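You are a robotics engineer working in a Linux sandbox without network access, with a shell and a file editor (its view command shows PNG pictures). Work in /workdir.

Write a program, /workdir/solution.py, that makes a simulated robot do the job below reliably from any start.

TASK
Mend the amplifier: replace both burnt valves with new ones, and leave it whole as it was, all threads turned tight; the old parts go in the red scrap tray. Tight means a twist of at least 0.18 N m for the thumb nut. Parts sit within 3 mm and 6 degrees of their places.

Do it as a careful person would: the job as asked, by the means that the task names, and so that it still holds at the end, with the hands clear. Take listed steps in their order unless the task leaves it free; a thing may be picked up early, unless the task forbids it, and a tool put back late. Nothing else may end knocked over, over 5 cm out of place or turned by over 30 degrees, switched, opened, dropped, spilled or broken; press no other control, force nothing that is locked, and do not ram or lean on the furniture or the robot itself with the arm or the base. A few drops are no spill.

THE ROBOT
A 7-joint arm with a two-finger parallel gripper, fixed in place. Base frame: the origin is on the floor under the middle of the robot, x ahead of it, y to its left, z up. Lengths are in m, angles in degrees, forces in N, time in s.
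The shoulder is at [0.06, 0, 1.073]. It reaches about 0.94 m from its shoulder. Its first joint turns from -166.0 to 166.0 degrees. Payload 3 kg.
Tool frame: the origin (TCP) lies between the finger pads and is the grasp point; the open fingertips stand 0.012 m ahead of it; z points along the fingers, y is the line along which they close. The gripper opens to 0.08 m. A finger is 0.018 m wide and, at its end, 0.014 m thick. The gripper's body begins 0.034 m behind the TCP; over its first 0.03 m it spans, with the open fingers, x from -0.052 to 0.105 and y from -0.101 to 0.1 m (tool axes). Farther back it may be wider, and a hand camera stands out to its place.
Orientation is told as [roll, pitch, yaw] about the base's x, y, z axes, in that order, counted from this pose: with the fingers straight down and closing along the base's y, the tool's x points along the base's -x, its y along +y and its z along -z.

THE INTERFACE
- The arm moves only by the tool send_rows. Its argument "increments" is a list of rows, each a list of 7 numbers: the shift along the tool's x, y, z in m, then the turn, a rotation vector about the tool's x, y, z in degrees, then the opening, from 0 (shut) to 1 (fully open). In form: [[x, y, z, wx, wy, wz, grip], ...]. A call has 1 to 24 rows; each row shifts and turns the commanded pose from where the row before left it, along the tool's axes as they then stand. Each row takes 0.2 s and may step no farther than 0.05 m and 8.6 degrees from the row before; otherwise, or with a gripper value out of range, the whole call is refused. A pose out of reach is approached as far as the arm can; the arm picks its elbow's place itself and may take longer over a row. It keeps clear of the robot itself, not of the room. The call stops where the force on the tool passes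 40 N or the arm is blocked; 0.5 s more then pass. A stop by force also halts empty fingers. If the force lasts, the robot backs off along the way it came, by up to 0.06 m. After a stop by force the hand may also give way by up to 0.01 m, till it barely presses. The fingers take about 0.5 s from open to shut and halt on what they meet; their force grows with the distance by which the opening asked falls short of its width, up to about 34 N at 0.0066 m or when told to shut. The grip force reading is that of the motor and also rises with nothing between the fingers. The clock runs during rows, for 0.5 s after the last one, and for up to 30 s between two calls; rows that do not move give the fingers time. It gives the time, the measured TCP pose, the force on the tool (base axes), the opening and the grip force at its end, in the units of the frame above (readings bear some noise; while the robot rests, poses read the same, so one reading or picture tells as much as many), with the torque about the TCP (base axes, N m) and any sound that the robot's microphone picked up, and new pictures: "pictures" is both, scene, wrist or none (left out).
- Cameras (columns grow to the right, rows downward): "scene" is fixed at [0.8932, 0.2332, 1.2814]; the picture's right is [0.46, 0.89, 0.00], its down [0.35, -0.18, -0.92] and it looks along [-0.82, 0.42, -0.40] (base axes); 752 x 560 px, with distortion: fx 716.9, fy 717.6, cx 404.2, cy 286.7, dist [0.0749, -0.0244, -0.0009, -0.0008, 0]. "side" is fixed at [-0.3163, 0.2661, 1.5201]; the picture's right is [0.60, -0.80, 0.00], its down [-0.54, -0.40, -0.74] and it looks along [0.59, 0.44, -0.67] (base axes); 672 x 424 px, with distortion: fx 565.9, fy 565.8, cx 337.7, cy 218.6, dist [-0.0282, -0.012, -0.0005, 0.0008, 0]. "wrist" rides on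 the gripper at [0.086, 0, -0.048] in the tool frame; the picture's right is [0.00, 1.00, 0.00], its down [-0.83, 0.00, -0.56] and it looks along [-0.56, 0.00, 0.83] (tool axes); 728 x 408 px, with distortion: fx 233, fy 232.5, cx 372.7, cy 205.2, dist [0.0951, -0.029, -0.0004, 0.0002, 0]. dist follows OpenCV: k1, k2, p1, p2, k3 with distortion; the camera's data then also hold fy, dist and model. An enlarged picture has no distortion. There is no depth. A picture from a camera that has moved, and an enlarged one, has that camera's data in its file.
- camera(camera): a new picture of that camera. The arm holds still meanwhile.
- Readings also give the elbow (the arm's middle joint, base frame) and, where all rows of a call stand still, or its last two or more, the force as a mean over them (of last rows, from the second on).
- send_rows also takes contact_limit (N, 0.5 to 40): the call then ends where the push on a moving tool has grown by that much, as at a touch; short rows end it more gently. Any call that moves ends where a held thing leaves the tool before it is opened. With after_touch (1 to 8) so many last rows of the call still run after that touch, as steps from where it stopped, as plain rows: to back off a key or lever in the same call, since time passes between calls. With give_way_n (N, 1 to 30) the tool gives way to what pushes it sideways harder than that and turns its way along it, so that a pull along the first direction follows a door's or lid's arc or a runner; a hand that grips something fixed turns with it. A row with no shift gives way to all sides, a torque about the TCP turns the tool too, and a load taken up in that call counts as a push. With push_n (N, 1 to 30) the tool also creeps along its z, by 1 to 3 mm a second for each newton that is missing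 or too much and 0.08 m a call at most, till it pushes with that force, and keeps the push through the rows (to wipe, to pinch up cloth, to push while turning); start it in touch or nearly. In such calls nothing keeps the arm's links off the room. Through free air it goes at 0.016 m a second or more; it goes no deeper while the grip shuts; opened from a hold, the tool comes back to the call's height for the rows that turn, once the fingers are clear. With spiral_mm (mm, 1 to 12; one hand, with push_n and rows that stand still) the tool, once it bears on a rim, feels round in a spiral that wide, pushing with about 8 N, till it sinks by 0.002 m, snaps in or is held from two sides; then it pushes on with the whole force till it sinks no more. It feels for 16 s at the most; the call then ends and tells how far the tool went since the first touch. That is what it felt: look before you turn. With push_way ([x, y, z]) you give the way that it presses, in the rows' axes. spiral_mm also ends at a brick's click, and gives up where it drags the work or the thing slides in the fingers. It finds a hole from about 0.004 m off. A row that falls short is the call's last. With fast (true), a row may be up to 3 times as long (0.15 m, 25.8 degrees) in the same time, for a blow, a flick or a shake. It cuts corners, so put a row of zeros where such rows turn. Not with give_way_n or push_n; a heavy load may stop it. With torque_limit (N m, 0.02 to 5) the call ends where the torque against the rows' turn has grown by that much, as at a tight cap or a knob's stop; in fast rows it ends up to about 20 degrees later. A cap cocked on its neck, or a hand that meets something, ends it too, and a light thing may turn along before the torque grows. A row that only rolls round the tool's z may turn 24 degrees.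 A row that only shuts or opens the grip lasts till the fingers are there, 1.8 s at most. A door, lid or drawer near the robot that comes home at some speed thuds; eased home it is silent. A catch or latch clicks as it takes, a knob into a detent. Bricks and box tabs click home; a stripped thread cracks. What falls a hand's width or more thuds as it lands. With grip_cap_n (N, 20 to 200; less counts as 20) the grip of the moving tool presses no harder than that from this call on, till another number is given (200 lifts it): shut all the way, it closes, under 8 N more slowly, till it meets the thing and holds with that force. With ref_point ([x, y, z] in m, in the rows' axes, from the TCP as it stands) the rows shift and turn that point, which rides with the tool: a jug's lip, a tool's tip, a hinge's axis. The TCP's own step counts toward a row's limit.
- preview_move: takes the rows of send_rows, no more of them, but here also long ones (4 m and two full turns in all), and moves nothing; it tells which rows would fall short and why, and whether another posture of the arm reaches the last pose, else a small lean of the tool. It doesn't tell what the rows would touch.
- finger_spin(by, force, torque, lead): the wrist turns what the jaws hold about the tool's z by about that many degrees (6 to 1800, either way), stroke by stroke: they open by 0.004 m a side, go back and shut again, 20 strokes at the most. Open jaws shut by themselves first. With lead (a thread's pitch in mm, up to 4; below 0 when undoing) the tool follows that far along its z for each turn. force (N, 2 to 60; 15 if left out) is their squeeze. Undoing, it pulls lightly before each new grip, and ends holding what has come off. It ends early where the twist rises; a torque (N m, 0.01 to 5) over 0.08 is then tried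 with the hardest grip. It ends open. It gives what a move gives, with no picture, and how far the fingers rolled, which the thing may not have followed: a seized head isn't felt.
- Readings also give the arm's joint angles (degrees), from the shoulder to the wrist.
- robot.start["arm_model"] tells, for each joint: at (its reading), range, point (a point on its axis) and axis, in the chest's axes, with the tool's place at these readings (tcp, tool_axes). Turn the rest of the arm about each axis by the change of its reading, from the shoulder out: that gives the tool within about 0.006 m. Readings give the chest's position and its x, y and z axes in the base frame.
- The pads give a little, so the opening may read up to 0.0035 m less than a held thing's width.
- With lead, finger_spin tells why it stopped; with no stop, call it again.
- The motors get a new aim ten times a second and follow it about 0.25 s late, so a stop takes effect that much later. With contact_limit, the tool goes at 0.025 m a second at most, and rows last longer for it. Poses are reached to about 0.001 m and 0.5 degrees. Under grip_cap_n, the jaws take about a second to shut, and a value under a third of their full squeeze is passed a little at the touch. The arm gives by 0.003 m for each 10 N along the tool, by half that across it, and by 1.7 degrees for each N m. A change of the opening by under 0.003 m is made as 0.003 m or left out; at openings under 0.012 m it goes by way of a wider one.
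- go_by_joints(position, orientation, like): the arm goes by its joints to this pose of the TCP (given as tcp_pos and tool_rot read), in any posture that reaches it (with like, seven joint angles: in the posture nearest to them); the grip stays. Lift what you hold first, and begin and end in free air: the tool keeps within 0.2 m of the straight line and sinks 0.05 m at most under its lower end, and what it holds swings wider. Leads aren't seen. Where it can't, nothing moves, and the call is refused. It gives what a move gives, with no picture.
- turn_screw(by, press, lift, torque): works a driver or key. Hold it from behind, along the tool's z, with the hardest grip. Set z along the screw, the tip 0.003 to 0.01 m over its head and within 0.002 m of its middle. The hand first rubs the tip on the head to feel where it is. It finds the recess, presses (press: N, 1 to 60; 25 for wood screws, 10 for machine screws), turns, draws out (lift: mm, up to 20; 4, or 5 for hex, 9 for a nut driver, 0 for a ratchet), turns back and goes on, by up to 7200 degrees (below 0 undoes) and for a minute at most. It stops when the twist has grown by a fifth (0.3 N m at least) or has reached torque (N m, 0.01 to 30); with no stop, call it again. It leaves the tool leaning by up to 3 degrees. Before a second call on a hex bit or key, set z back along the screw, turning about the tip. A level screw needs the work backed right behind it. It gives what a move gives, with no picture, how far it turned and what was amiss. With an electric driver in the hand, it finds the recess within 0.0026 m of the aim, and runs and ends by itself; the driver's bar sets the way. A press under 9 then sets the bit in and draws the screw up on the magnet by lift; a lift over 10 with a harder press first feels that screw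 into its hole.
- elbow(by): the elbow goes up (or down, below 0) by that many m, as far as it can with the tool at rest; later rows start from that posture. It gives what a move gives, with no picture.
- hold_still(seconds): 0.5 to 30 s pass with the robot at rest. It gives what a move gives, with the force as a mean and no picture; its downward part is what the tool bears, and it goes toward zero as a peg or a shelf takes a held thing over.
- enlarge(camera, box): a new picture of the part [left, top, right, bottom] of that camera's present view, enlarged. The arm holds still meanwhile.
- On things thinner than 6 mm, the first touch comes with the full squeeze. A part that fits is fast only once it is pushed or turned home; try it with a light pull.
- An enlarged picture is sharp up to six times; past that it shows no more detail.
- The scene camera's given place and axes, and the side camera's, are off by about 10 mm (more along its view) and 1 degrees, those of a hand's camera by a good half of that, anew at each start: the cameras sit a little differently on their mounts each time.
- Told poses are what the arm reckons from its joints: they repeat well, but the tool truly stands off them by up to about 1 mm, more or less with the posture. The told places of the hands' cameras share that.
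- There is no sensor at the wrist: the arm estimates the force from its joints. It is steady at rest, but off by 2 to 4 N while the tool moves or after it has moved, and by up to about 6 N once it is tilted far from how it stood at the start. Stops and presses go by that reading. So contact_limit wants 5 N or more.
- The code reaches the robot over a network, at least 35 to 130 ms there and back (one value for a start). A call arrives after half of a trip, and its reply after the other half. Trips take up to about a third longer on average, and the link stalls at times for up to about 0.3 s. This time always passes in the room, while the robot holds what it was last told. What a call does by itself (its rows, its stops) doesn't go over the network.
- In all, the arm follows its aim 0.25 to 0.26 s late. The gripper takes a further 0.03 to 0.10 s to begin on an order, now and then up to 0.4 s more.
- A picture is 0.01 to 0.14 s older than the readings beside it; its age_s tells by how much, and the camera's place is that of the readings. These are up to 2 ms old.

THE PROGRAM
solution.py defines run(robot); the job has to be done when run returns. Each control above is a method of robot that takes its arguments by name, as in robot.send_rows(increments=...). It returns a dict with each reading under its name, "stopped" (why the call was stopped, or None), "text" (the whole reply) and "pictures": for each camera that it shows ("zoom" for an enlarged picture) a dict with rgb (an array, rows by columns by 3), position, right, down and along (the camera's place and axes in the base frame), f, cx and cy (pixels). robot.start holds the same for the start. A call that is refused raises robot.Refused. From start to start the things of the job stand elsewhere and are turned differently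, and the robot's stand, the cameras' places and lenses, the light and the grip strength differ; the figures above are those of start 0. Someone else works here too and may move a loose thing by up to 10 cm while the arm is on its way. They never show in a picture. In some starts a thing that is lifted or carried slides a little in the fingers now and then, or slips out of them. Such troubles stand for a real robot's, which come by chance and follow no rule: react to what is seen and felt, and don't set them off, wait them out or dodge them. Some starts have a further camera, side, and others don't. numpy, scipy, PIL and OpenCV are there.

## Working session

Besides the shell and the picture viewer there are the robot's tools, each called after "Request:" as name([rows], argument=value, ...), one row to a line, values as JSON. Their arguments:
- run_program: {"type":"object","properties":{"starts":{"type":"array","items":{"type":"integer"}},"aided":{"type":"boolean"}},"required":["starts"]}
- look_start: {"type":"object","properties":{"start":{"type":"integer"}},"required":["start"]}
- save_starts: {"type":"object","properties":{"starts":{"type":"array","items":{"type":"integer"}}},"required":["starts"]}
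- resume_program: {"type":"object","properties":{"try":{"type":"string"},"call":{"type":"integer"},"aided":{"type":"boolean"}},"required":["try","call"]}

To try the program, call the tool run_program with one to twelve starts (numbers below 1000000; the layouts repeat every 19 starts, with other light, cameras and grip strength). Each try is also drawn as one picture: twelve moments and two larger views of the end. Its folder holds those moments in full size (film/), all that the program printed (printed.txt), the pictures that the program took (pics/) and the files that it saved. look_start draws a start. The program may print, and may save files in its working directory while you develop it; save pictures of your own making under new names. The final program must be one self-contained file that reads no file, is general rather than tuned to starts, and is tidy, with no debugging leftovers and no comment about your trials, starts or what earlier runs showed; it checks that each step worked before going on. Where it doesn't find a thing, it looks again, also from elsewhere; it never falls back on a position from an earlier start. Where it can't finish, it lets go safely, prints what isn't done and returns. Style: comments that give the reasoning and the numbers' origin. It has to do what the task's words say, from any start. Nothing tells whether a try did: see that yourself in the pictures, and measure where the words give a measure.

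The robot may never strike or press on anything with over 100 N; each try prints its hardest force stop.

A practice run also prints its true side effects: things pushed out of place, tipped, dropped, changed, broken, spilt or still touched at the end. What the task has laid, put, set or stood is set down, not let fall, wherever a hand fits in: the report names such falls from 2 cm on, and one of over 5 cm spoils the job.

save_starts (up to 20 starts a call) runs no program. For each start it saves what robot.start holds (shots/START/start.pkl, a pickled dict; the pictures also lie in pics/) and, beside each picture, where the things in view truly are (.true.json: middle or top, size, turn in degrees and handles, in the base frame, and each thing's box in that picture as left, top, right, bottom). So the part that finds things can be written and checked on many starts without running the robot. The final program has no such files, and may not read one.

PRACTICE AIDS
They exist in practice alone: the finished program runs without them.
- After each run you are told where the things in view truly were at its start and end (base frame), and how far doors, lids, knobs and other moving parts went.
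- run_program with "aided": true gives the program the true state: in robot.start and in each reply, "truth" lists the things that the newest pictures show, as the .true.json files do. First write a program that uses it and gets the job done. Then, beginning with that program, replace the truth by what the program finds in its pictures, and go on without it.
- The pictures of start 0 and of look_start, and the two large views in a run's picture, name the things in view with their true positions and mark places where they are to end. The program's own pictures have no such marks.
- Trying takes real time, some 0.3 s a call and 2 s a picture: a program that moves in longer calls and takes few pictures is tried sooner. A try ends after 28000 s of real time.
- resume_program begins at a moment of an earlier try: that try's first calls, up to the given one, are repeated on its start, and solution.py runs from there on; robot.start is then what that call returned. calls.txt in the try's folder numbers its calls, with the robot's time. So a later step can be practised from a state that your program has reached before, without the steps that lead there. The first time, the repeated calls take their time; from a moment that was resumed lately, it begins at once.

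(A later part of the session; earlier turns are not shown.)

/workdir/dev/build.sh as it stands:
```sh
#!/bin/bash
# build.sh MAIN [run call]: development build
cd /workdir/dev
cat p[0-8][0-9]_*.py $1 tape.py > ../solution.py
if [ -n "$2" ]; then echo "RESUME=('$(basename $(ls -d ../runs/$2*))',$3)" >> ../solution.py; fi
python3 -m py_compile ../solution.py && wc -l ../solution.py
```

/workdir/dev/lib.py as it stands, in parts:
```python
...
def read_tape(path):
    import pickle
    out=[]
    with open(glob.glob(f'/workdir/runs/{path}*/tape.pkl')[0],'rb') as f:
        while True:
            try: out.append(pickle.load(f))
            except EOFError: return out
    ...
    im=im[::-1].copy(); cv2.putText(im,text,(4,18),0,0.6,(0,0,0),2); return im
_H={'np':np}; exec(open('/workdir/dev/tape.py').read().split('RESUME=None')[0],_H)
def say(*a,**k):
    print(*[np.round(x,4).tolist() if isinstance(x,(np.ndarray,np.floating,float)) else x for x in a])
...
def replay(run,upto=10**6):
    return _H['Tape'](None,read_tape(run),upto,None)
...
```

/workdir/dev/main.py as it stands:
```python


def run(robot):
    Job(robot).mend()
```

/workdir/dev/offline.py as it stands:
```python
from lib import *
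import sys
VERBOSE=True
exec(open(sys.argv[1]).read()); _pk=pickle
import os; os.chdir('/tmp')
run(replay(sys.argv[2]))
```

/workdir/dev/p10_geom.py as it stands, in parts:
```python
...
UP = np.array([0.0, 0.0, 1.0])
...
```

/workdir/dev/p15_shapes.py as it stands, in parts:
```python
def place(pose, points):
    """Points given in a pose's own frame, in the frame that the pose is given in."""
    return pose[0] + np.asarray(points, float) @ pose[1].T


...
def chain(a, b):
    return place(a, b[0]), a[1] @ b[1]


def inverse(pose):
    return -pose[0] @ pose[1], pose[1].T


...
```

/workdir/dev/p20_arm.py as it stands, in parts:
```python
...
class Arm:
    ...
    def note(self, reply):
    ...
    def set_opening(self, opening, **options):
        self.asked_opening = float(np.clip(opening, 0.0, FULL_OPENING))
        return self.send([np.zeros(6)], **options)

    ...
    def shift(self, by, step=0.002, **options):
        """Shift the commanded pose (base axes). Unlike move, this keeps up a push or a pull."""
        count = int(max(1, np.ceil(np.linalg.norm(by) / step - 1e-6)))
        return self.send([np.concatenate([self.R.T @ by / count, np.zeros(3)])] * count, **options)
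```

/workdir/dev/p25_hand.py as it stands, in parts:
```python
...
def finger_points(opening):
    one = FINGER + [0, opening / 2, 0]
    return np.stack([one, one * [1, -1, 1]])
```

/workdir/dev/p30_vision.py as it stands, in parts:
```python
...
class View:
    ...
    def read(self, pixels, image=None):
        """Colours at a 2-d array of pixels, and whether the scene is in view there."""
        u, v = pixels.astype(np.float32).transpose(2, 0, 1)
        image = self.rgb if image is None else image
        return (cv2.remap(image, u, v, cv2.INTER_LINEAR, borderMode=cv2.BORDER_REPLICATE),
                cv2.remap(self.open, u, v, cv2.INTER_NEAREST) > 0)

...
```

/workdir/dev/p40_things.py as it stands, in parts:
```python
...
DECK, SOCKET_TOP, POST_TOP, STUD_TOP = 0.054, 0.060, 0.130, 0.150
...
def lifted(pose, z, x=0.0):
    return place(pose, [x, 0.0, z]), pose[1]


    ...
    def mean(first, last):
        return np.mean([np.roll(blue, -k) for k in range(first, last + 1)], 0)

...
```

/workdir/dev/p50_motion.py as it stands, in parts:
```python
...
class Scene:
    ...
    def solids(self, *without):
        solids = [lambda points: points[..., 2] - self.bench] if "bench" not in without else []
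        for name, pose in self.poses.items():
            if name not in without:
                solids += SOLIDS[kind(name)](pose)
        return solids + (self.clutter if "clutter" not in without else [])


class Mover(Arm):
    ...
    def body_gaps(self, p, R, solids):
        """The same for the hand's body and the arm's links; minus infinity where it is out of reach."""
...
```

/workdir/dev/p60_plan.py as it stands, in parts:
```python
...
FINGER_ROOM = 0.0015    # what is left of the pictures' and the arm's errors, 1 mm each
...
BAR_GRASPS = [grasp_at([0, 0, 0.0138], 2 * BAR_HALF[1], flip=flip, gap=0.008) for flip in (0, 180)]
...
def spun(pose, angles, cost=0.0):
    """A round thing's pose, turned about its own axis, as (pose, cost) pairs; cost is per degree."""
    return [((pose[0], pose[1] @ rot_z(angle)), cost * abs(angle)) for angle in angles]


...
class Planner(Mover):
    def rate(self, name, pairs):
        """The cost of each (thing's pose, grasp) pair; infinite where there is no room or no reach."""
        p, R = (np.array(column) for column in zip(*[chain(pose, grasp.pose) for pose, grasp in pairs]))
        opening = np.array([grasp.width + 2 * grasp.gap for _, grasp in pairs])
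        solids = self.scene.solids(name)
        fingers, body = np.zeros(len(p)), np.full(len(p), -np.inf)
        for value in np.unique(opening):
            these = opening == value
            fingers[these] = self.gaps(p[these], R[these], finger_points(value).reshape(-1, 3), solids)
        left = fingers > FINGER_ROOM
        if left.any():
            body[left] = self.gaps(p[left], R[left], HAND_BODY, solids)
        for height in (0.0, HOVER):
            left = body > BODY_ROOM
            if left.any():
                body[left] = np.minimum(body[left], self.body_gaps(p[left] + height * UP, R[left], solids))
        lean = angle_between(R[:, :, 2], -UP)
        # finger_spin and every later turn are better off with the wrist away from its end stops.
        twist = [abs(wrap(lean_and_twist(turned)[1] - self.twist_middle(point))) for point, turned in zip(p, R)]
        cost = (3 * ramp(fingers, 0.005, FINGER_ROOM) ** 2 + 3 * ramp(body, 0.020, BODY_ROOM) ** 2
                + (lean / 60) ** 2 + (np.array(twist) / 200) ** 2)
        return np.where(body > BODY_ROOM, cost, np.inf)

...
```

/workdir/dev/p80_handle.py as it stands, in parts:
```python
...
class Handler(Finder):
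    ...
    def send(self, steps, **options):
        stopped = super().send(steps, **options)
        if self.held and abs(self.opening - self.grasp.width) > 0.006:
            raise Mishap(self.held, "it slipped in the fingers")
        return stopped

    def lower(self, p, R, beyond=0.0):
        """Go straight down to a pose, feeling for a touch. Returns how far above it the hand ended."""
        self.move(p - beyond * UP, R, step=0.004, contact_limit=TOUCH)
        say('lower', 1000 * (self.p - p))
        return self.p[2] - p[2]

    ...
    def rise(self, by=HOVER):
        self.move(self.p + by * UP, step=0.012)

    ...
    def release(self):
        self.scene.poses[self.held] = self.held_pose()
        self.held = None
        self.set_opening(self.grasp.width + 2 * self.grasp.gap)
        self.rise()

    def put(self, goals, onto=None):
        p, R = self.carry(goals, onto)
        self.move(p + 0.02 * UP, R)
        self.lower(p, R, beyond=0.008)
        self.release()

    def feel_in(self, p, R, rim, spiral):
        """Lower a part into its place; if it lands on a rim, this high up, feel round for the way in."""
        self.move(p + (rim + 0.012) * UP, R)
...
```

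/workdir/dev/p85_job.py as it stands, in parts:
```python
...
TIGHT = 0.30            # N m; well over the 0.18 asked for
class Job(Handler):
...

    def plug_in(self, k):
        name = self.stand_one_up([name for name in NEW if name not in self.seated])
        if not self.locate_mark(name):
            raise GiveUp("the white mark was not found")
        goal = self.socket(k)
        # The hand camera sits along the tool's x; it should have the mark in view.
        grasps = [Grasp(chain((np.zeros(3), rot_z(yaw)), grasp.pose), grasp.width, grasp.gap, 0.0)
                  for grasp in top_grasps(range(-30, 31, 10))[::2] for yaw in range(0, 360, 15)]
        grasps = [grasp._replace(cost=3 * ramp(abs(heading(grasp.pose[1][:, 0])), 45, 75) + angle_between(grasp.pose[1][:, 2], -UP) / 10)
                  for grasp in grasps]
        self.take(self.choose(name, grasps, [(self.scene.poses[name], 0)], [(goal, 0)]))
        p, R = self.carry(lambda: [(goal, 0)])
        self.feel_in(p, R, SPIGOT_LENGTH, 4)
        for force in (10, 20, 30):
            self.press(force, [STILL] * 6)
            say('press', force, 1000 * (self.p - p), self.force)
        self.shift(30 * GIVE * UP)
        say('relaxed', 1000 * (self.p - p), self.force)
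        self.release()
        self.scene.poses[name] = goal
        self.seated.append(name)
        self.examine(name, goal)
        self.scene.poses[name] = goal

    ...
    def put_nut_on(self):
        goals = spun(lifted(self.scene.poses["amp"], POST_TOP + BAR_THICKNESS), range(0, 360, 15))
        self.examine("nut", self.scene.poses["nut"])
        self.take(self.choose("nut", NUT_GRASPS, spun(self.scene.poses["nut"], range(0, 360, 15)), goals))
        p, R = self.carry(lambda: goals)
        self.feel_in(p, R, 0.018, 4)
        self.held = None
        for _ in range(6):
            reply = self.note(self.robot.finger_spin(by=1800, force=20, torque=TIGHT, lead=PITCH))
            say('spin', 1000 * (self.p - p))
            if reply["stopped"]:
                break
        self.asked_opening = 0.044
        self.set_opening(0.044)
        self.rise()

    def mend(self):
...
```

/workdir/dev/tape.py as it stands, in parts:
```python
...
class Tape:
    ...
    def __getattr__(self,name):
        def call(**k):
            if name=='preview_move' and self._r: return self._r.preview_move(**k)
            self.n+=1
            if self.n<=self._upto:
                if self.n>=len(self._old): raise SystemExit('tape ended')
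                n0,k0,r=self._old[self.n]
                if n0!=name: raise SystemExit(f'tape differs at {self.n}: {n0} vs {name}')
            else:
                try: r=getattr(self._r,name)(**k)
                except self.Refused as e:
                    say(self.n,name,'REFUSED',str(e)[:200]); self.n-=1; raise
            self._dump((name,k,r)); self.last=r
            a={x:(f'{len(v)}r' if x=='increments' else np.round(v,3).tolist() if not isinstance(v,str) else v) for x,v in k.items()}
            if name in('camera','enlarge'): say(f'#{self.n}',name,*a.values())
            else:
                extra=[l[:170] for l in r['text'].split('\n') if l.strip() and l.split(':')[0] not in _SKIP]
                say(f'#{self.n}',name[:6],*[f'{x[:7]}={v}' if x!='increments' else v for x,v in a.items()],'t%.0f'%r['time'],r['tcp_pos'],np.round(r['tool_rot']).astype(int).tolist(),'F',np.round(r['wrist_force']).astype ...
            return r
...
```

```bash
cd /workdir/dev; W=330 ./lg 017 126 | grep -v "^@[0-9]*  "
```

```text
#128 send_r 8r contact=6.0 t424 [0.6602,0.3943,0.815] [-1,70,-62] F [0,0,2] o 0.0273 44 q [11,65,12,68,58,79,50] stopped in row 8: the force on the tool changed by as much as was asked; the commanded pose now lies on the row's line,as far along as the tool got stopped in row 8: the force on the tool changed by as much as was ask
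@128 lower [-1.1874,0.1134,0.4485]
@132 mark 0.7556 1.0735 78 120 [0.6585,0.3973,0.7642]
@132 PLAN new 0 2.7085 [0.0,0.0,0.058] [0.0,0.0,-1.0] 0.0286 goal [0.4287,0.5397,0.8283]
@134 confirm new 0 0.5887 [0.0349,-0.1764,-0.0218] -0.0
@136 lower [0.2143,0.0583,0.4892]
#142 send_r 9r contact=6.0 t449 [0.4289,0.5393,0.8601] [0,0,105] F [2,-2,0] o 0.0281 45 q [43,34,14,103,-11,44,-42] stopped in row 8: the force on the tool changed by as much as was asked; the commanded pose now lies on the row's line,as far along as the tool got stopped in row 8: the force on the tool changed by as much as was 
@142 lower [0.1536,-0.4141,2.7694]
@143 press 10 [0.2536,-0.2141,2.5694] [1.6,-4.3,9.0]
#144 send_r 6r push_n=20 push_wa=[-0.003,-0.0,1.0] t453 [0.4289,0.539,0.8587] [0,0,105] F [-2,-8,18] o 0.0281 44 q [43,35,14,103,-11,44,-42]  heard: snap
@144 press 20 [0.1536,-0.7141,1.3694] [-1.8,-8.3,18.4]
@145 press 30 [0.2536,-0.7141,1.2694] [-7.7,-15.6,31.5]
@146 relaxed [0.1536,-0.8141,1.2694] [-2.3,-5.3,14.0]
@152 examine new 0 0.6543 [0.4289,0.5403,0.8284] -134.9795
@152 PLAN new 1 5.5968 [-0.003,0.0053,0.0355] [1.0,-0.0,0.0] 0.0734 goal [0.4164,0.3463,0.755]
@154 confirm new 1 0.6839 [-0.1462,0.0892,-0.0576] 0.0384
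@156 lower [0.4404,-0.9222,0.5391]
#162 send_r 8r contact=6.0 t482 [0.4154,0.3382,0.7578] [-2,-1,110] F [-1,0,-1] o 0.0722 44 q [32,28,9,137,-18,13,-53] stopped in row 8: the force on the tool changed by as much as was asked; the commanded pose now lies on the row's line,as far along as the tool got stopped in row 8: the force on the tool changed by as much as wa
@162 lower [-0.1395,0.2871,0.0212]
@170 examine new 1 0.7406 [0.4166,0.3467,0.7547] -133.8753
@170 PLAN new 1 3.826 [-0.0047,0.0,0.0507] [0.9397,0.0,-0.342] 0.0286 goal [0.6591,0.3983,0.7928]
@173 confirm new 1 0.5834 [0.3373,0.2479,-0.0033] 0.1584
@175 lower [0.0061,-0.5009,-0.6203]
#182 send_r 9r contact=6.0 t516 [0.6607,0.3941,0.8154] [0,70,-62] F [3,1,-1] o 0.0273 44 q [0,68,30,70,42,71,55] stopped in row 9: the force on the tool changed by as much as was asked; the commanded pose now lies on the row's line,as far along as the tool got stopped in row 9: the force on the tool changed by as much as was ask
@182 lower [-0.6874,-0.0866,0.8485]
@187 mark 0.7449 1.0586 78 120 [0.6588,0.3965,0.7646]
@187 PLAN new 1 2.3788 [0.0,0.0,0.056] [0.1228,-0.1228,-0.9848] 0.0286 goal [0.4825,0.486,0.8283]
@189 confirm new 1 0.5456 [-0.2996,1.0137,-0.02] -0.0
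@191 lower [0.179,0.5997,0.1]
#197 send_r 9r contact=6.0 t540 [0.4821,0.4859,0.8579] [0,10,0] F [0,-1,-1] o 0.0273 44 q [45,35,3,100,7,52,43] stopped in row 8: the force on the tool changed by as much as was asked; the commanded pose now lies on the row's line,as far along as the tool got stopped in row 8: the force on the tool changed by as much as was aske
@197 lower [-0.4058,-0.0932,2.5694]
@198 press 10 [-0.4058,0.0068,2.4694] [-0.4,-2.1,8.0]
@199 press 20 [-0.3058,0.2068,2.2694] [-1.9,-5.3,19.7]
#200 send_r 6r push_n=30 push_wa=[-0.172,0.005,0.985] t546 [0.4819,0.4861,0.8564] [0,10,0] F [-4,-4,5] o 0.0273 44 q [45,35,3,100,7,52,43] stopped in row 6: the force on the tool passed its limit at 40 N (the readings are from after the stop); the commanded pose is now the measured one heard: snap stopped in row 6: the force on 
@200 press 30 [-0.6058,0.1068,1.0694] [-4.2,-4.3,4.7]
#201 send_r 5r t547 [0.4824,0.4864,0.8674] [0,10,0] F [-4,-3,0] o 0.0273 44 q [45,34,3,99,7,54,43]  heard: pop
@201 relaxed [-0.1058,0.4068,12.0694] [-3.9,-3.3,-0.2]
@207 examine new 1 0.6001 [0.4829,0.4868,0.8285] -134.9795
@211 examine bar 0.941 [0.3732,0.3893,0.7465] -135.1602
@211 Traceback (most recent call last):
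@211 <run_path>.GiveUp: there is no room to move bar
@211 
```

```bash
cd /workdir/dev; python3 - <<'E'
from lib import *
t=read_tape('017')
for n in (144,200,46,48):
    r=t[n][2]; print(n,{k:v for k,v in r.items() if k not in('text','truth','pictures','chest axes','chest position','joint angles','elbow')})
print(t[200][2]['text'][:900])
E
python3 - <<'E'
s=open('/workdir/dev/p85_job.py').read()
a=s.index('        for force in (10, 20, 30):'); b=s.index('        self.release()\n        self.scene.poses[name] = goal')
s=s[:a]+'        self.push_home()\n'+s[b:]
s=s.replace('''    def plug_in(self, k):''','''    def push_home(self):
        """Push harder in steps of about 5 N till the socket snaps, then ease off without pulling."""
        snapped, pushed = False, 0.0
        while not snapped and self.force[2] < 31 and pushed < 0.03:
            stopped = self.shift(-0.002 * UP)
            pushed = 0.0 if stopped else pushed + 0.002     # a stop takes the push back by itself
            snapped = "snap" in self.reply["text"]
            say('push', pushed, self.p, self.force, snapped)
            if stopped:
                break
        self.shift(max(0.0, pushed - 0.002) * UP)
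        say('relaxed', self.p, self.force)
        return snapped

    def plug_in(self, k):''')
open('/workdir/dev/p85_job.py','w').write(s)
s=open('/workdir/dev/p80_handle.py').read()
s=s.replace('''        self.lower(p, R, beyond=0.008)
        self.release()
''','''        self.lower(p, R, beyond=0.008)
        name = self.held
        self.release()
        self.scene.poses[name] = chain((p, R), inverse(self.grasp.pose))
''')
open('/workdir/dev/p80_handle.py','w').write(s)
E
./build.sh main.py 017 142
```

```text
144 {'stopped': None, 'time': 452.6, 'tcp_pos': [0.4289, 0.539, 0.8587], 'tool_rot': [0.0, 0.0, 104.9], 'wrist_force': [-1.8, -8.3, 18.4], 'mean force': [-1.56, -8.63, 18.16], 'torque': [-0.08, 0.22, -0.03], 'opening': 0.0281, 'grasp_force': 43.6, "joints allow a turn about the tool's z of": [200.0, -190.0], 'heard': 'snap'}
200 {'stopped': 'stopped in row 6: the force on the tool passed its limit at 40 N (the readings are from after the stop); the commanded pose is now the measured one', 'time': 545.5, 'tcp_pos': [0.4819, 0.4861, 0.8564], 'tool_rot': [0.1, 9.5, -0.1], 'wrist_force': [-4.2, -4.3, 4.7], 'mean force': [-7.99, -11.21, 28.47], 'torque': [0.04, 0.33, -0.08], 'opening': 0.0273, 'grasp_force': 43.6, "joints allow a turn about the tool's z of": [90.0, -280.0], 'heard': 'snap', 'stops so far': '1, the hardest at 40 N', 'stopped in row 6': 'the force on the tool passed its limit at 40 N (the readings are from after the stop); the commanded pose is now the measured one'}
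46 {'stopped': None, 'time': 141.8, 'tcp_pos': [0.4557, 0.5126, 0.8943], 'tool_rot': [0.3, 0.3, -84.3], 'wrist_force': [0.1, -1.6, -1.5], 'mean force': [0.06, -1.62, -1.51], 'torque': [0.03, -0.09, -0.09], 'opening': 0.0398, 'grasp_force': 0.0, 'fingers rolled': -860.0, 'strokes': 6}
48 {'stopped': 'it has come off its thread and is still held', 'time': 261.2, 'tcp_pos': [0.4557, 0.5122, 0.9043], 'tool_rot': [-0.1, 0.8, -83.8], 'wrist_force': [0.6, -0.6, -3.5], 'torque': [0.0, 0.09, -0.15], 'opening': 0.0254, 'grasp_force': 21.8, 'fingers rolled': -550.0, 'strokes': 4}
time: 545.5
tcp_pos: [0.4819, 0.4861, 0.8564]
tool_rot: [0.1, 9.5, -0.1]
wrist_force: [-4.2, -4.3, 4.7]
mean force: [-7.99, -11.21, 28.47]
torque: [0.04, 0.33, -0.08]
opening: 0.0273
grasp_force: 43.6
joint angles: [44.7, 35.1, 3.1, 99.9, 6.7, 51.7, 43.0]
elbow: [0.2341, 0.1789, 1.284]
joints allow a turn about the tool's z of: [90.0, -280.0]
chest position: [0.0001, 0.0, 1.0729]
chest axes: [[1.0, 0.0, 0.0002], [0.0, 1.0, 0.0002], [-0.0002, -0.0002, 1.0]]
heard: snap
stops so far: 1, the hardest at 40 N
stopped in row 6: the force on the tool passed its limit at 40 N (the readings are from after the stop); the commanded pose is now the measured one
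1848 ../solution.py
```

Request:
resume_program(try="runs/017_start16", call=142, aided=true)

```text
start 16: the program ran to its end; ended at 587 s after 78 calls; force stops 0; side effects: none; picture: runs/018_start16/film.png
truly, at the start (base frame, m): retainer bar middle [0.456, 0.513, 0.874], turned -45.0 degrees; power valve middle [0.676, 0.294, 0.755], turned -146.0 degrees; power valve middle [0.757, 0.295, 0.755], turned -4.0 degrees; thumb nut middle [0.456, 0.513, 0.885], turned -45.0 degrees; burnt valve middle [0.429, 0.54, 0.829], turned -45.0 degrees; burnt valve middle [0.483, 0.486, 0.829], turned -45.0 degrees; red scrap tray top [0.573, 0.239, 0.744], turned 126.0 degrees; scrap tray middle [0.573, 0.239, 0.756], turned -54.0 degrees; amplifier chassis middle [0.481, 0.537, 0.815], turned -45.0 degrees
truly, at the end (base frame, m): retainer bar middle [0.374, 0.389, 0.744], turned -135.0 degrees; power valve middle [0.483, 0.486, 0.829], turned -45.0 degrees; power valve middle [0.429, 0.539, 0.829], turned -44.0 degrees; thumb nut middle [0.269, 0.537, 0.747], turned -21.0 degrees; burnt valve middle [0.589, 0.204, 0.76], turned -55.0 degrees; burnt valve middle [0.546, 0.269, 0.76], turned 129.0 degrees; red scrap tray top [0.573, 0.239, 0.744], turned 126.0 degrees; amplifier chassis middle [0.48, 0.537, 0.815], turned -45.0 degrees; scrap tray middle [0.573, 0.239, 0.756], turned -54.0 degrees; valve holder middle [0.683, 0.373, 0.752], turned -46.0 degrees; leaflet middle [0.71, 0.582, 0.882], turned -45.0 degrees; switch washer middle [0.655, 0.112, 0.756], turned -46.0 degrees; small pickup ring middle [0.723, 0.114, 0.757], turned 44.0 degrees; switch nut middle [0.69, 0.075, 0.758], turned -46.0 degrees; large pickup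 ring middle [0.772, 0.161, 0.757], turned 44.0 degrees; parts board middle [0.781, 0.17, 0.749], turned -46.0 degrees
e 1798, in run
    Job(robot).mend()
    ~~~~~~~~~~~~~~~^^
  File "solution.py", line 1788, in mend
    self.persist(self.put_bar_on)
    ~~~~~~~~~~~~^^^^^^^^^^^^^^^^^
  File "solution.py", line 1588, in persist
    return step(*arguments)
  File "solution.py", line 1758, in put_bar_on
    self.take(self.choose("bar", BAR_GRASPS, [(self.scene.poses["bar"], 0)], goals))
              ~~~~~~~~~~~^^^^^^^^^^^^^^^^^^^^^^^^^^^^^^^^^^^^^^^^^^^^^^^^^^^^^^^^^^
  File "solution.py", line 1601, in choose
    raise GiveUp(f"there is no room to move {name}")
<run_path>.GiveUp: there is no room to move bar
```

```bash
cd /workdir/dev; W=130 ./lg 018 142 | grep -E "push|relax|examine|lower"; cat > t23.py <<'E'
from lib import *
import lib
J=Job(replay('018'))
try: J.mend()
except BaseException as e: print(e)
goals = spun(lifted(J.scene.poses["amp"], POST_TOP), (0, 180))
for pose in [J.scene.poses['bar']]+[g for g,_ in goals]:
    for g in BAR_GRASPS:
        p,R=chain(pose,g.pose); sol=J.scene.solids('bar')
        print(np.round(p,4),J.rate('bar',[(pose,g)]),[round(1000*s(place((p,R),finger_points(0.048).reshape(-1,3))).min(),1) for s in sol if s(place((p,R),finger_points(0.048).reshape(-1,3))).min()<0.01],J.body_gaps(p[None],R[None],sol))
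print(J.scene.bench)
E
python3 t23.py | tail -8
```

```text
@142 lower [0.1536,-0.4141,2.7694]
@143 push 0.002 [0.429,0.5395,0.8598] [1.1,-2.7,3.1] False
@144 push 0.004 [0.4291,0.5396,0.8598] [0.1,-4.2,7.0] False
@145 push 0.006 [0.4289,0.5395,0.8597] [0.8,-4.1,9.7] False
@146 push 0.008 [0.4291,0.5397,0.8597] [-1.6,-6.3,13.2] False
@147 push 0.01 [0.429,0.5397,0.8596] [-1.0,-6.9,16.5] False
@148 push 0.012 [0.4288,0.5403,0.8596] [-2.2,-6.2,19.4] False
@149 push 0.014 [0.4288,0.5395,0.8588] [-6.3,-11.5,23.1] True
@150 relaxed [0.4287,0.5394,0.8588] [0.9,-1.0,1.3]
@156 examine new 0 0.5906 [0.4287,0.5402,0.8284] -134.9795
@160 lower [-0.004,-0.2703,0.436]
@166 lower [1.0605,-0.1129,0.0212]
@174 examine new 1 0.6552 [0.4178,0.3461,0.7549] -134.0739
@179 lower [-0.4013,-0.7591,-0.986]
@186 lower [0.5126,0.1134,1.6485]
@195 lower [-0.5822,0.0553,-1.1785]
@201 lower [0.2942,-0.1932,15.1694]
#202 send_r 3r push_n=8 push_wa=[-0.174,-0.005,0.985] spiral_=4 t570 [0.4816,0.4845,0.858] [0,10,0] F [2,-1,-1] o 0.0273 45 q [45,
@203 push 0.002 [0.4816,0.4847,0.8579] [1.5,-1.5,2.0] False
@204 push 0.004 [0.4817,0.4848,0.8578] [0.5,-2.6,5.8] False
@205 push 0.006 [0.4818,0.4849,0.8577] [-0.5,-3.6,9.8] False
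@206 push 0.008 [0.482,0.4852,0.8576] [-1.6,-4.8,13.8] False
@207 push 0.01 [0.4822,0.4854,0.8575] [-2.3,-5.8,17.7] False
@208 push 0.012 [0.4822,0.4854,0.8574] [-2.1,-6.6,21.1] False
@209 push 0.014 [0.482,0.4857,0.8564] [-4.7,-8.0,23.4] True
@210 relaxed [0.4819,0.4856,0.8564] [0.8,0.7,0.0]
@216 examine new 1 0.5592 [0.4827,0.4864,0.8284] -134.9795
@220 examine bar 0.9489 [0.373,0.389,0.7469] -135.1593
there is no room to move bar
[0.373  0.389  0.7527] [inf] [np.float64(1.4)] [0.01265396]
[0.373  0.389  0.7527] [inf] [np.float64(1.4)] [0.02040496]
[0.4556 0.5129 0.8831] [0.50651078] [] [0.02801203]
[0.4556 0.5129 0.8831] [0.03545851] [] [0.02801203]
[0.4556 0.5129 0.8831] [0.03545851] [] [0.02801203]
[0.4556 0.5129 0.8831] [0.50651078] [] [0.02801203]
0.739330645223903
```

```bash
cd /workdir/dev; W=600 ./lg 018 202 202 | cut -c150-; python3 - <<'E'
s=open('/workdir/dev/p60_plan.py').read()
s=s.replace('''        fingers, body = np.zeros(len(p)), np.full(len(p), -np.inf)
''','''        # The hand feels its way down, so its fingertips need no room over the bench itself.
        beside = self.scene.solids(name, "bench") + [lambda points: points[..., 2] - self.scene.bench + FINGER_ROOM]
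        fingers, body = np.zeros(len(p)), np.full(len(p), -np.inf)
''').replace("finger_points(value).reshape(-1, 3), solids)","finger_points(value).reshape(-1, 3), beside)")
open('/workdir/dev/p60_plan.py','w').write(s)
E
./build.sh main.py 018 220; timeout 200 python3 offline.py main.py 018 | tail -3
```

```text
topped in row 3: it sank and bears again,or is held from two sides; the commanded pose is now the measured one the tool went since the first touch: [-0.0014,-0.0014,-0.0124] stopped in row 3: it sank and bears again,or is held from two sides; the commanded pose is now the measured one

1850 ../solution.py
examine new 1 0.5592 [0.4827, 0.4864, 0.8284] -134.9795
examine bar 0.9489 [0.373, 0.389, 0.7469] -135.1593
PLAN bar 1.1793 [0.0, 0.0, 0.0138] [0.0, 0.0, -1.0] 0.032 goal [0.4556, 0.5129, 0.8773]tape ended
```

Request:
resume_program(try="runs/018_start16", call=220, aided=true)

```text
start 16: the program ran to its end; ended at 821 s after 34 calls; force stops 0; side effects: none; picture: runs/019_start16/film.png
truly, at the start (base frame, m): retainer bar middle [0.456, 0.513, 0.874], turned -45.0 degrees; power valve middle [0.676, 0.294, 0.755], turned -146.0 degrees; power valve middle [0.757, 0.295, 0.755], turned -4.0 degrees; thumb nut middle [0.456, 0.513, 0.885], turned -45.0 degrees; burnt valve middle [0.429, 0.54, 0.829], turned -45.0 degrees; burnt valve middle [0.483, 0.486, 0.829], turned -45.0 degrees; red scrap tray top [0.573, 0.239, 0.744], turned 126.0 degrees; scrap tray middle [0.573, 0.239, 0.756], turned -54.0 degrees; amplifier chassis middle [0.481, 0.537, 0.815], turned -45.0 degrees
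truly, at the end (base frame, m): retainer bar middle [0.456, 0.513, 0.874], turned -45.0 degrees; power valve middle [0.483, 0.485, 0.829], turned -45.0 degrees; power valve middle [0.429, 0.539, 0.829], turned -44.0 degrees; thumb nut middle [0.456, 0.512, 0.885], turned -75.0 degrees; burnt valve middle [0.589, 0.204, 0.76], turned -55.0 degrees; burnt valve middle [0.546, 0.269, 0.76], turned 129.0 degrees; amplifier chassis middle [0.48, 0.537, 0.815], turned -45.0 degrees; leaflet middle [0.71, 0.582, 0.882], turned -45.0 degrees; scrap tray middle [0.573, 0.239, 0.756], turned -54.0 degrees; valve holder middle [0.683, 0.373, 0.752], turned -46.0 degrees; duster middle [0.294, 0.854, 0.757], its own corners [[0.205, 0.849, 0.741], [0.238, 0.788, 0.75], [0.387, 0.921, 0.741], [0.272, 0.937, 0.742]], 26% lying open
```

```bash
cd /workdir/dev; W=420 ./lg 019 220 | sed 's/stopped in row.*//'; cat ../runs/019_start16/printed.txt | tail -5; ls ../runs/019_start16 ../runs/019_start16/film
```

```text
@220 examine bar 0.9489 [0.373,0.389,0.7469] -135.1593
@220 PLAN bar 1.1793 [0.0,0.0,0.0138] [0.0,0.0,-1.0] 0.032 goal [0.4556,0.5129,0.8773]
@222 confirm bar 0.9783 [0.6315,0.5137,0.1041] 0.0214
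@224 lower [-0.7674,0.0497,-0.4399]
#230 send_r 10r contact=6.0 t632 [0.4562,0.5127,0.8822] [0,0,135] F [1,-2,1] o 0.0308 44 q [35,32,19,104,-14,46,-74] 
@230 lower [0.5739,-0.1537,-0.9306]
@236 examine nut 0.7714 [0.2684,0.5373,0.7474] 165.0205
@236 PLAN nut 1.8614 [0.0,0.0,0.0148] [0.0,0.0,-1.0] 0.026 goal [0.4556,0.5129,0.8853]
@238 confirm nut 0.5833 [-0.3723,0.1805,0.04] 0.0
@240 lower [-0.2672,1.6074,1.1781]
#247 send_r 10r contact=6.0 t655 [0.4548,0.5135,0.8992] [0,0,135] F [0,-1,-1] o 0.025 44 q [42,29,11,104,-7,47,-78] 
@247 lower [-0.8261,0.6463,7.0694]
#248 finger by=1800 force=20 torque=0.3 lead=0.8 t718 [0.4558,0.5124,0.8973] [0,0,-76] F [2,-1,-2] o 0.0394 0 q [72,30,-22,105,15,47,119]  fingers rolled: 1110.0 strokes: 7
@248 spin [0.1739,-0.4537,5.1694]
#249 finger by=1800 force=20 torque=0.3 lead=0.8 t781 [0.4555,0.5131,0.8959] [0,0,-77] F [0,0,-2] o 0.0398 0 q [74,31,-24,105,17,47,119]  fingers rolled: 900.0 strokes: 6
@249 spin [-0.1261,0.2463,3.7694]
#250 finger by=1800 force=20 torque=0.3 lead=0.8 t817 [0.4557,0.5122,0.8955] [0,0,79] F [0,-2,-1] o 0.039 0 q [43,29,10,105,-7,46,-22] the twist at the wrist rose to the torque asked for fingers rolled: 223.0 strokes: 4
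@250 spin [0.0739,-0.6537,3.3694]
../runs/019_start16:
calls.txt
film
film.png
log.txt
pics
printed.txt
solution.py
tape.pkl

../runs/019_start16/film:
00_447s.png
01_475s.png
02_504s.png
03_504s.png
04_531s.png
05_562s.png
06_619s.png
07_652s.png
08_718s.png
09_718s.png
10_781s.png
11_821s.png
```

View /workdir/runs/019_start16/film.png

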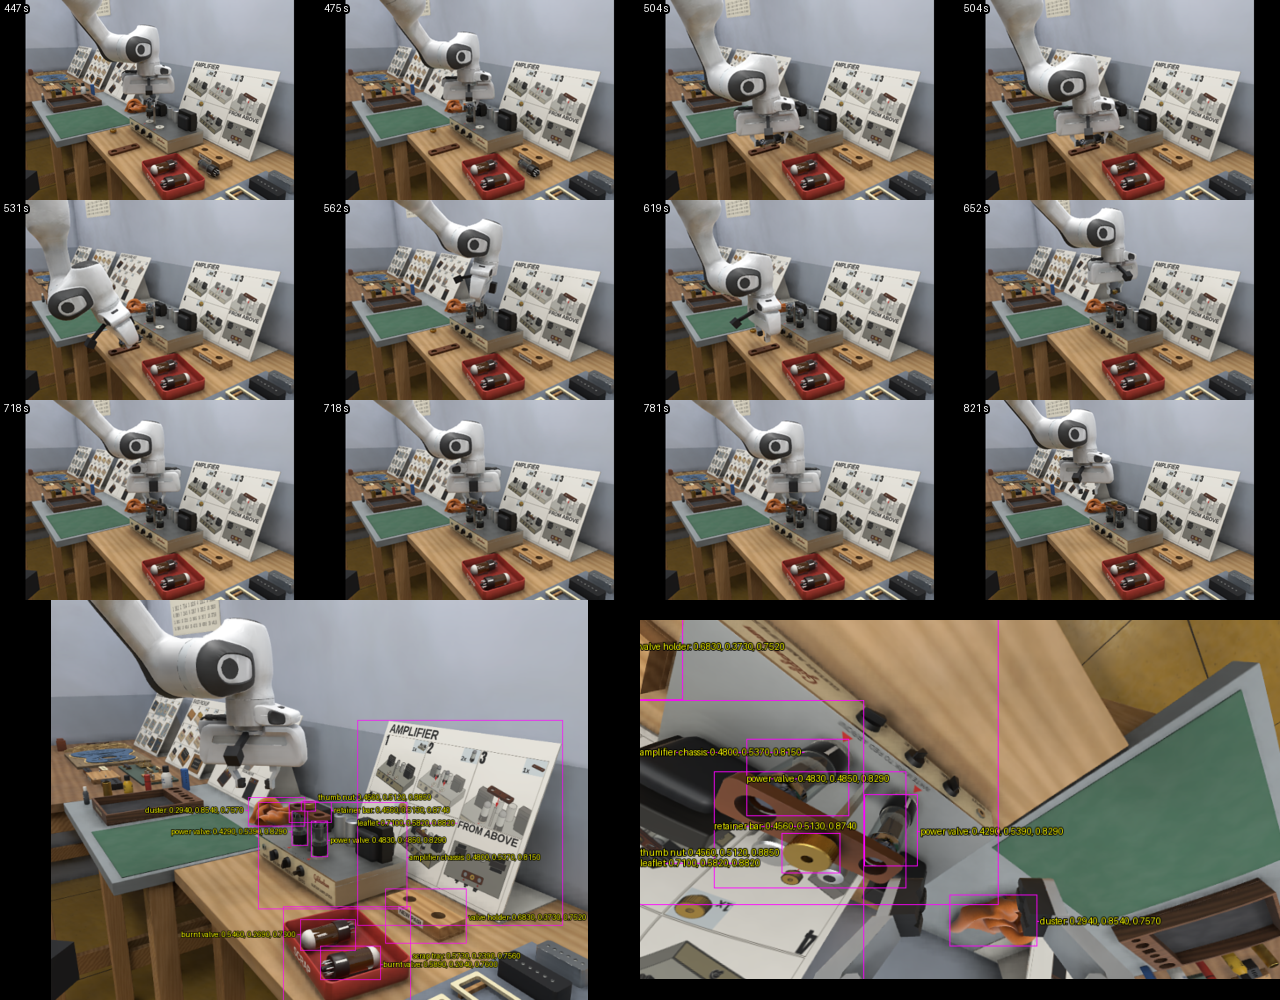

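```bash
cd /workdir/dev; python3 - <<'E'
from lib import *
t=read_tape('019')
for n in (248,249,250):
    r=t[n][2]; print(n,r['text'].replace('\n',' | ')[:700])
print([x for x in t[-1][2]['truth'] if 'nut' in x['name'] or 'valve' in x['name']][:2])
E
cat > e10.py <<'E'


def run(robot):
    r = robot._r
    print(r.start['tcp_pos'], r.start['tool_rot'], r.start['torque'])
    def show(tag, x): print(tag, x['tcp_pos'], x['tool_rot'], x['torque'], x['opening'], x['grasp_force'], x.get('fingers rolled'), x.get('strokes'), x.get('heard'), x['stopped'])
    def yaw():
        z = r.camera(camera='wrist'); print('   nut', [(t['centre'], t['yaw']) for t in z['truth'] if 'thumb' in t['name']])
    yaw()
    for torque in (0.3, 0.45, 0.6, 0.9):
        show(torque, r.finger_spin(by=180, force=20, torque=torque, lead=0.8)); yaw()
    show('grip', r.send_rows(increments=[[0]*7]))
    for k in range(8):
        show('turn', r.send_rows(increments=[[0,0,0,0,0,2,0],[0]*7,[0]*7]))
    show('open', r.send_rows(increments=[[0]*6+[0.5]])); yaw()
E
./build.sh e10.py
```

```text
248 time: 718.5 | tcp_pos: [0.4558, 0.5124, 0.8973] | tool_rot: [0.4, 0.4, -75.9] | wrist_force: [1.9, -1.0, -2.0] | mean force: [1.34, -0.97, -1.9] | torque: [0.18, 0.15, 0.04] | opening: 0.0394 | grasp_force: 0.1 | joint angles: [72.0, 30.5, -21.5, 105.1, 14.9, 46.6, 118.8] | elbow: [0.1589, 0.2061, 1.3058] | chest position: [0.0001, 0.0, 1.073] | chest axes: [[1.0, 0.0, 0.0], [0.0, 1.0, 0.0], [0.0, 0.0, 1.0]] | fingers rolled: 1110.0 | strokes: 7
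249 time: 780.6 | tcp_pos: [0.4555, 0.5131, 0.8959] | tool_rot: [0.4, 0.2, -76.7] | wrist_force: [0.5, -0.3, -1.9] | mean force: [0.63, -0.28, -1.85] | torque: [0.13, 0.05, 0.15] | opening: 0.0398 | grasp_force: 0.1 | joint angles: [74.2, 31.3, -24.0, 104.7, 16.6, 47.0, 118.7] | elbow: [0.1539, 0.2111, 1.3039] | chest position: [0.0001, 0.0, 1.073] | chest axes: [[1.0, 0.0, 0.0], [0.0, 1.0, 0.0], [0.0, 0.0, 1.0]] | fingers rolled: 900.0 | strokes: 6
250 time: 816.9 | tcp_pos: [0.4557, 0.5122, 0.8955] | tool_rot: [-0.5, -0.3, 78.7] | wrist_force: [0.3, -2.5, -0.7] | mean force: [0.26, -2.5, -0.66] | torque: [0.39, -0.1, 0.04] | opening: 0.039 | grasp_force: 0.1 | joint angles: [43.1, 29.2, 10.1, 105.3, -7.3, 45.6, -21.7] | elbow: [0.214, 0.1639, 1.309] | chest position: [0.0001, 0.0, 1.073] | chest axes: [[1.0, 0.0, 0.0], [0.0, 1.0, 0.0], [0.0, 0.0, 1.0]] | fingers rolled: 223.0 | strokes: 4 | stopped: the twist at the wrist rose to the torque asked for
[{'name': 'power valve', 'centre': [0.483, 0.485, 0.829], 'size': [0.032, 0.032, 0.086], 'yaw': -45.0, 'tilt': 0, 'foot_top_z': [0.786, 0.872]}, {'name': 'power valve', 'centre': [0.429, 0.539, 0.829], 'size': [0.032, 0.032, 0.086], 'yaw': -44.0, 'tilt': 0, 'foot_top_z': [0.786, 0.872]}]
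1860 ../solution.py
```

Request:
resume_program(try="runs/019_start16", call=250, aided=true)

```text
start 16: the program ran to its end; ended at 908 s after 20 calls; force stops 0; side effects: none; picture: runs/020_start16/film.png
truly, at the start (base frame, m): retainer bar middle [0.456, 0.513, 0.874], turned -45.0 degrees; power valve middle [0.676, 0.294, 0.755], turned -146.0 degrees; power valve middle [0.757, 0.295, 0.755], turned -4.0 degrees; thumb nut middle [0.456, 0.513, 0.885], turned -45.0 degrees; burnt valve middle [0.429, 0.54, 0.829], turned -45.0 degrees; burnt valve middle [0.483, 0.486, 0.829], turned -45.0 degrees; red scrap tray top [0.573, 0.239, 0.744], turned 126.0 degrees; scrap tray middle [0.573, 0.239, 0.756], turned -54.0 degrees; amplifier chassis middle [0.481, 0.537, 0.815], turned -45.0 degrees
truly, at the end (base frame, m): retainer bar middle [0.456, 0.513, 0.874], turned -45.0 degrees; power valve middle [0.483, 0.485, 0.829], turned -45.0 degrees; power valve middle [0.429, 0.539, 0.829], turned -44.0 degrees; thumb nut middle [0.456, 0.512, 0.885], turned -91.0 degrees; burnt valve middle [0.589, 0.204, 0.76], turned -55.0 degrees; burnt valve middle [0.546, 0.269, 0.76], turned 129.0 degrees; amplifier chassis middle [0.48, 0.537, 0.815], turned -45.0 degrees; leaflet middle [0.71, 0.582, 0.882], turned -45.0 degrees; valve holder middle [0.683, 0.373, 0.752], turned -46.0 degrees; scrap tray middle [0.573, 0.239, 0.756], turned -54.0 degrees; duster middle [0.294, 0.854, 0.757], its own corners [[0.205, 0.849, 0.741], [0.238, 0.788, 0.75], [0.387, 0.921, 0.741], [0.272, 0.937, 0.742]], 26% lying open
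[0.4555, 0.5122, 0.8954] [-0.5, -0.3, 78.7] [0.39, -0.1, 0.04]
   nut [([0.456, 0.512, 0.885], -75.0)]
0.3 [0.4555, 0.5125, 0.8952] [-0.6, -0.1, 78.4] [0.1, 0.08, -0.06] 0.0378 0.0 180.0 3 None None
   nut [([0.456, 0.512, 0.885], -78.0)]
0.45 [0.4554, 0.5125, 0.895] [-0.8, -0.5, 79.0] [0.19, 0.15, 0.03] 0.0378 0.1 180.0 3 None None
   nut [([0.456, 0.512, 0.885], -78.0)]
0.6 [0.4553, 0.5123, 0.8947] [-0.7, -0.3, 78.7] [0.14, 0.18, 0.02] 0.0378 0.0 180.0 3 None None
   nut [([0.456, 0.512, 0.885], -79.0)]
0.9 [0.4555, 0.5129, 0.8942] [-0.6, -0.5, 79.2] [0.26, 0.06, -0.03] 0.0378 0.0 180.0 3 None None
   nut [([0.456, 0.512, 0.885], -80.0)]
grip [0.4555, 0.5129, 0.8942] [-0.6, -0.5, 79.2] [0.22, 0.13, -0.11] 0.0234 44.1 None None None None
turn [0.4556, 0.5129, 0.8942] [-0.5, -0.4, 77.4] [0.27, 0.03, 0.37] 0.0234 43.4 None None None None
turn [0.4556, 0.5129, 0.8942] [-0.6, -0.5, 75.6] [0.1, 0.13, 0.48] 0.0234 44.0 None None None None
turn [0.4556, 0.5129, 0.8942] [-0.6, -0.5, 73.5] [0.19, 0.36, 0.47] 0.0234 44.0 None None None None
turn [0.4556, 0.513, 0.8942] [-0.5, -0.4, 71.7] [0.15, 0.05, 0.38] 0.0234 43.9 None None None None
turn [0.4556, 0.513, 0.8942] [-0.7, -0.6, 69.8] [0.44, 0.22, 0.34] 0.0234 44.3 None None None None
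turn [0.4556, 0.5129, 0.8942] [-0.7, -0.6, 67.9] [0.11, 0.16, 0.3] 0.0234 44.9 None None None None
turn [0.4556, 0.5129, 0.8942] [-0.6, -0.6, 65.9] [-0.08, 0.13, 0.48] 0.0234 44.0 None None None None
turn [0.4557, 0.513, 0.8942] [-0.6, -0.5, 64.1] [0.19, 0.14, 0.46] 0.0234 44.0 None None None None
open [0.4556, 0.513, 0.8942] [-0.6, -0.5, 63.0] [-0.09, 0.42, -0.03] 0.0406 0.1 None None None None
   nut [([0.456, 0.512, 0.885], -91.0)]
```

```bash
cd /workdir/dev; cat > e10.py <<'E'


def run(robot):
    r = robot._r
    def show(tag, x): print(tag, x['tool_rot'][2], x['torque'][2], x['opening'], x['grasp_force'], x.get('heard'), x['stopped'])
    def yaw():
        z = r.camera(camera='wrist'); print('   nut', [(t['centre'], t['yaw']) for t in z['truth'] if 'thumb' in t['name'] or 'bar' in t['name']])
    show('grip', r.send_rows(increments=[[0]*7]))
    print([r.hold_still(seconds=0.5)['torque'][2] for _ in range(6)])
    for k in range(4):
        show('turn', r.send_rows(increments=[[0,0,0,0,0,0.5,0]]))
    for k in range(8):
        show('turn', r.send_rows(increments=[[0,0,0,0,0,3,0]]*4)); yaw()
    print([r.hold_still(seconds=0.5)['torque'][2] for _ in range(6)])
    show('open', r.send_rows(increments=[[0]*6+[0.5]])); yaw()
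E
./build.sh e10.py
```

```text
1860 ../solution.py
```

Request:
resume_program(try="runs/019_start16", call=250, aided=true)

```text
start 16: the program ran to its end; ended at 848 s after 35 calls; force stops 0; side effects: none; picture: runs/021_start16/film.png
truly, at the start (base frame, m): retainer bar middle [0.456, 0.513, 0.874], turned -45.0 degrees; power valve middle [0.676, 0.294, 0.755], turned -146.0 degrees; power valve middle [0.757, 0.295, 0.755], turned -4.0 degrees; thumb nut middle [0.456, 0.513, 0.885], turned -45.0 degrees; burnt valve middle [0.429, 0.54, 0.829], turned -45.0 degrees; burnt valve middle [0.483, 0.486, 0.829], turned -45.0 degrees; red scrap tray top [0.573, 0.239, 0.744], turned 126.0 degrees; scrap tray middle [0.573, 0.239, 0.756], turned -54.0 degrees; amplifier chassis middle [0.481, 0.537, 0.815], turned -45.0 degrees
truly, at the end (base frame, m): retainer bar middle [0.456, 0.513, 0.874], turned -45.0 degrees; power valve middle [0.483, 0.485, 0.829], turned -45.0 degrees; power valve middle [0.429, 0.539, 0.829], turned -44.0 degrees; thumb nut middle [0.456, 0.512, 0.885], turned -93.0 degrees; burnt valve middle [0.589, 0.204, 0.76], turned -55.0 degrees; burnt valve middle [0.546, 0.269, 0.76], turned 129.0 degrees; red scrap tray top [0.573, 0.239, 0.744], turned 126.0 degrees; amplifier chassis middle [0.48, 0.537, 0.815], turned -45.0 degrees; leaflet middle [0.71, 0.582, 0.882], turned -45.0 degrees; valve holder middle [0.683, 0.373, 0.752], turned -46.0 degrees; scrap tray middle [0.573, 0.239, 0.756], turned -54.0 degrees; duster middle [0.294, 0.854, 0.757], its own corners [[0.205, 0.849, 0.741], [0.238, 0.788, 0.75], [0.387, 0.921, 0.741], [0.272, 0.937, 0.742]], 26% lying open
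grip 78.9 0.19 0.0234 44.3 None None
[0.19, 0.15, 0.11, 0.11, 0.15, 0.09]
turn 78.8 0.23 0.0234 44.3 None None
turn 78.3 0.33 0.0234 44.2 None None
turn 77.7 0.41 0.0234 44.4 None None
turn 77.2 0.36 0.0234 43.9 None None
turn 65.7 0.43 0.0234 44.5 None None
   nut [([0.456, 0.513, 0.874], -45.0), ([0.456, 0.512, 0.885], -89.0)]
turn 53.7 0.5 0.0246 44.0 None None
   nut [([0.456, 0.513, 0.874], -45.0), ([0.456, 0.512, 0.885], -92.0)]
turn 41.1 0.34 0.025 44.0 None None
   nut [([0.456, 0.513, 0.874], -45.0), ([0.456, 0.512, 0.885], -92.0)]
turn 28.6 0.06 0.0242 43.5 None None
   nut [([0.456, 0.513, 0.874], -45.0), ([0.456, 0.512, 0.885], -92.0)]
turn 17.7 0.65 0.0234 43.5 None None
   nut [([0.456, 0.513, 0.874], -45.0), ([0.456, 0.512, 0.885], -93.0)]
turn 5.4 0.29 0.0246 43.9 None None
   nut [([0.456, 0.513, 0.874], -45.0), ([0.456, 0.512, 0.885], -94.0)]
turn -7.0 0.22 0.025 44.0 None None
   nut [([0.456, 0.513, 0.874], -45.0), ([0.456, 0.512, 0.885], -94.0)]
turn -19.5 0.02 0.0242 43.5 None None
   nut [([0.456, 0.513, 0.874], -45.0), ([0.456, 0.512, 0.885], -94.0)]
[-0.14, -0.15, -0.21, -0.07, -0.18, -0.07]
open -19.3 -0.02 0.0398 0.0 None None
   nut [([0.456, 0.513, 0.874], -45.0), ([0.456, 0.512, 0.885], -93.0)]
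```

```bash
cd /workdir/dev; python3 - <<'E'
s=open('/workdir/dev/p85_job.py').read()
s=s.replace('''            if reply["stopped"]:
                break
        self.asked_opening = 0.044
        self.set_opening(0.044)
        self.rise()
''','''            if reply["stopped"] and self.prove_tight():
                break
        self.set_opening(0.044)
        self.rise()

    def twist(self):
        """The torque against tightening. One reading has 0.06 N m of noise, so four are averaged."""
        return np.mean([self.note(self.robot.hold_still(seconds=0.5))["torque"][2] for _ in range(4)])

    def prove_tight(self):
        """Turn the nut on with the full grip, through one of its facets at most, and read the twist."""
        idle = self.twist()
        self.set_opening(0.0)
        for _ in range(16):
            self.send([[0, 0, 0, 0, 0, 3.0]])
            if self.reply["torque"][2] - idle > TIGHT and self.twist() - idle > TIGHT:
                return True
        self.set_opening(0.038)
        return False
''')
open('/workdir/dev/p85_job.py','w').write(s)
s=open('/workdir/dev/tape.py').read()
s=s.replace("'F',np.round(r['wrist_force']).astype(int).tolist(),","'F',np.round(r['wrist_force']).astype(int).tolist(),'Tz',r['torque'][2],")
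s=s.replace("r['stopped'] or '',*extra)","(r['stopped'] or '').split('; the comm')[0].replace('the force on the tool changed by as much as was asked','TOUCH'),*[x for x in extra if not x.startswith('stopped in')])")
open('/workdir/dev/tape.py','w').write(s)
E
./build.sh main.py
```

```text
1863 ../solution.py
```

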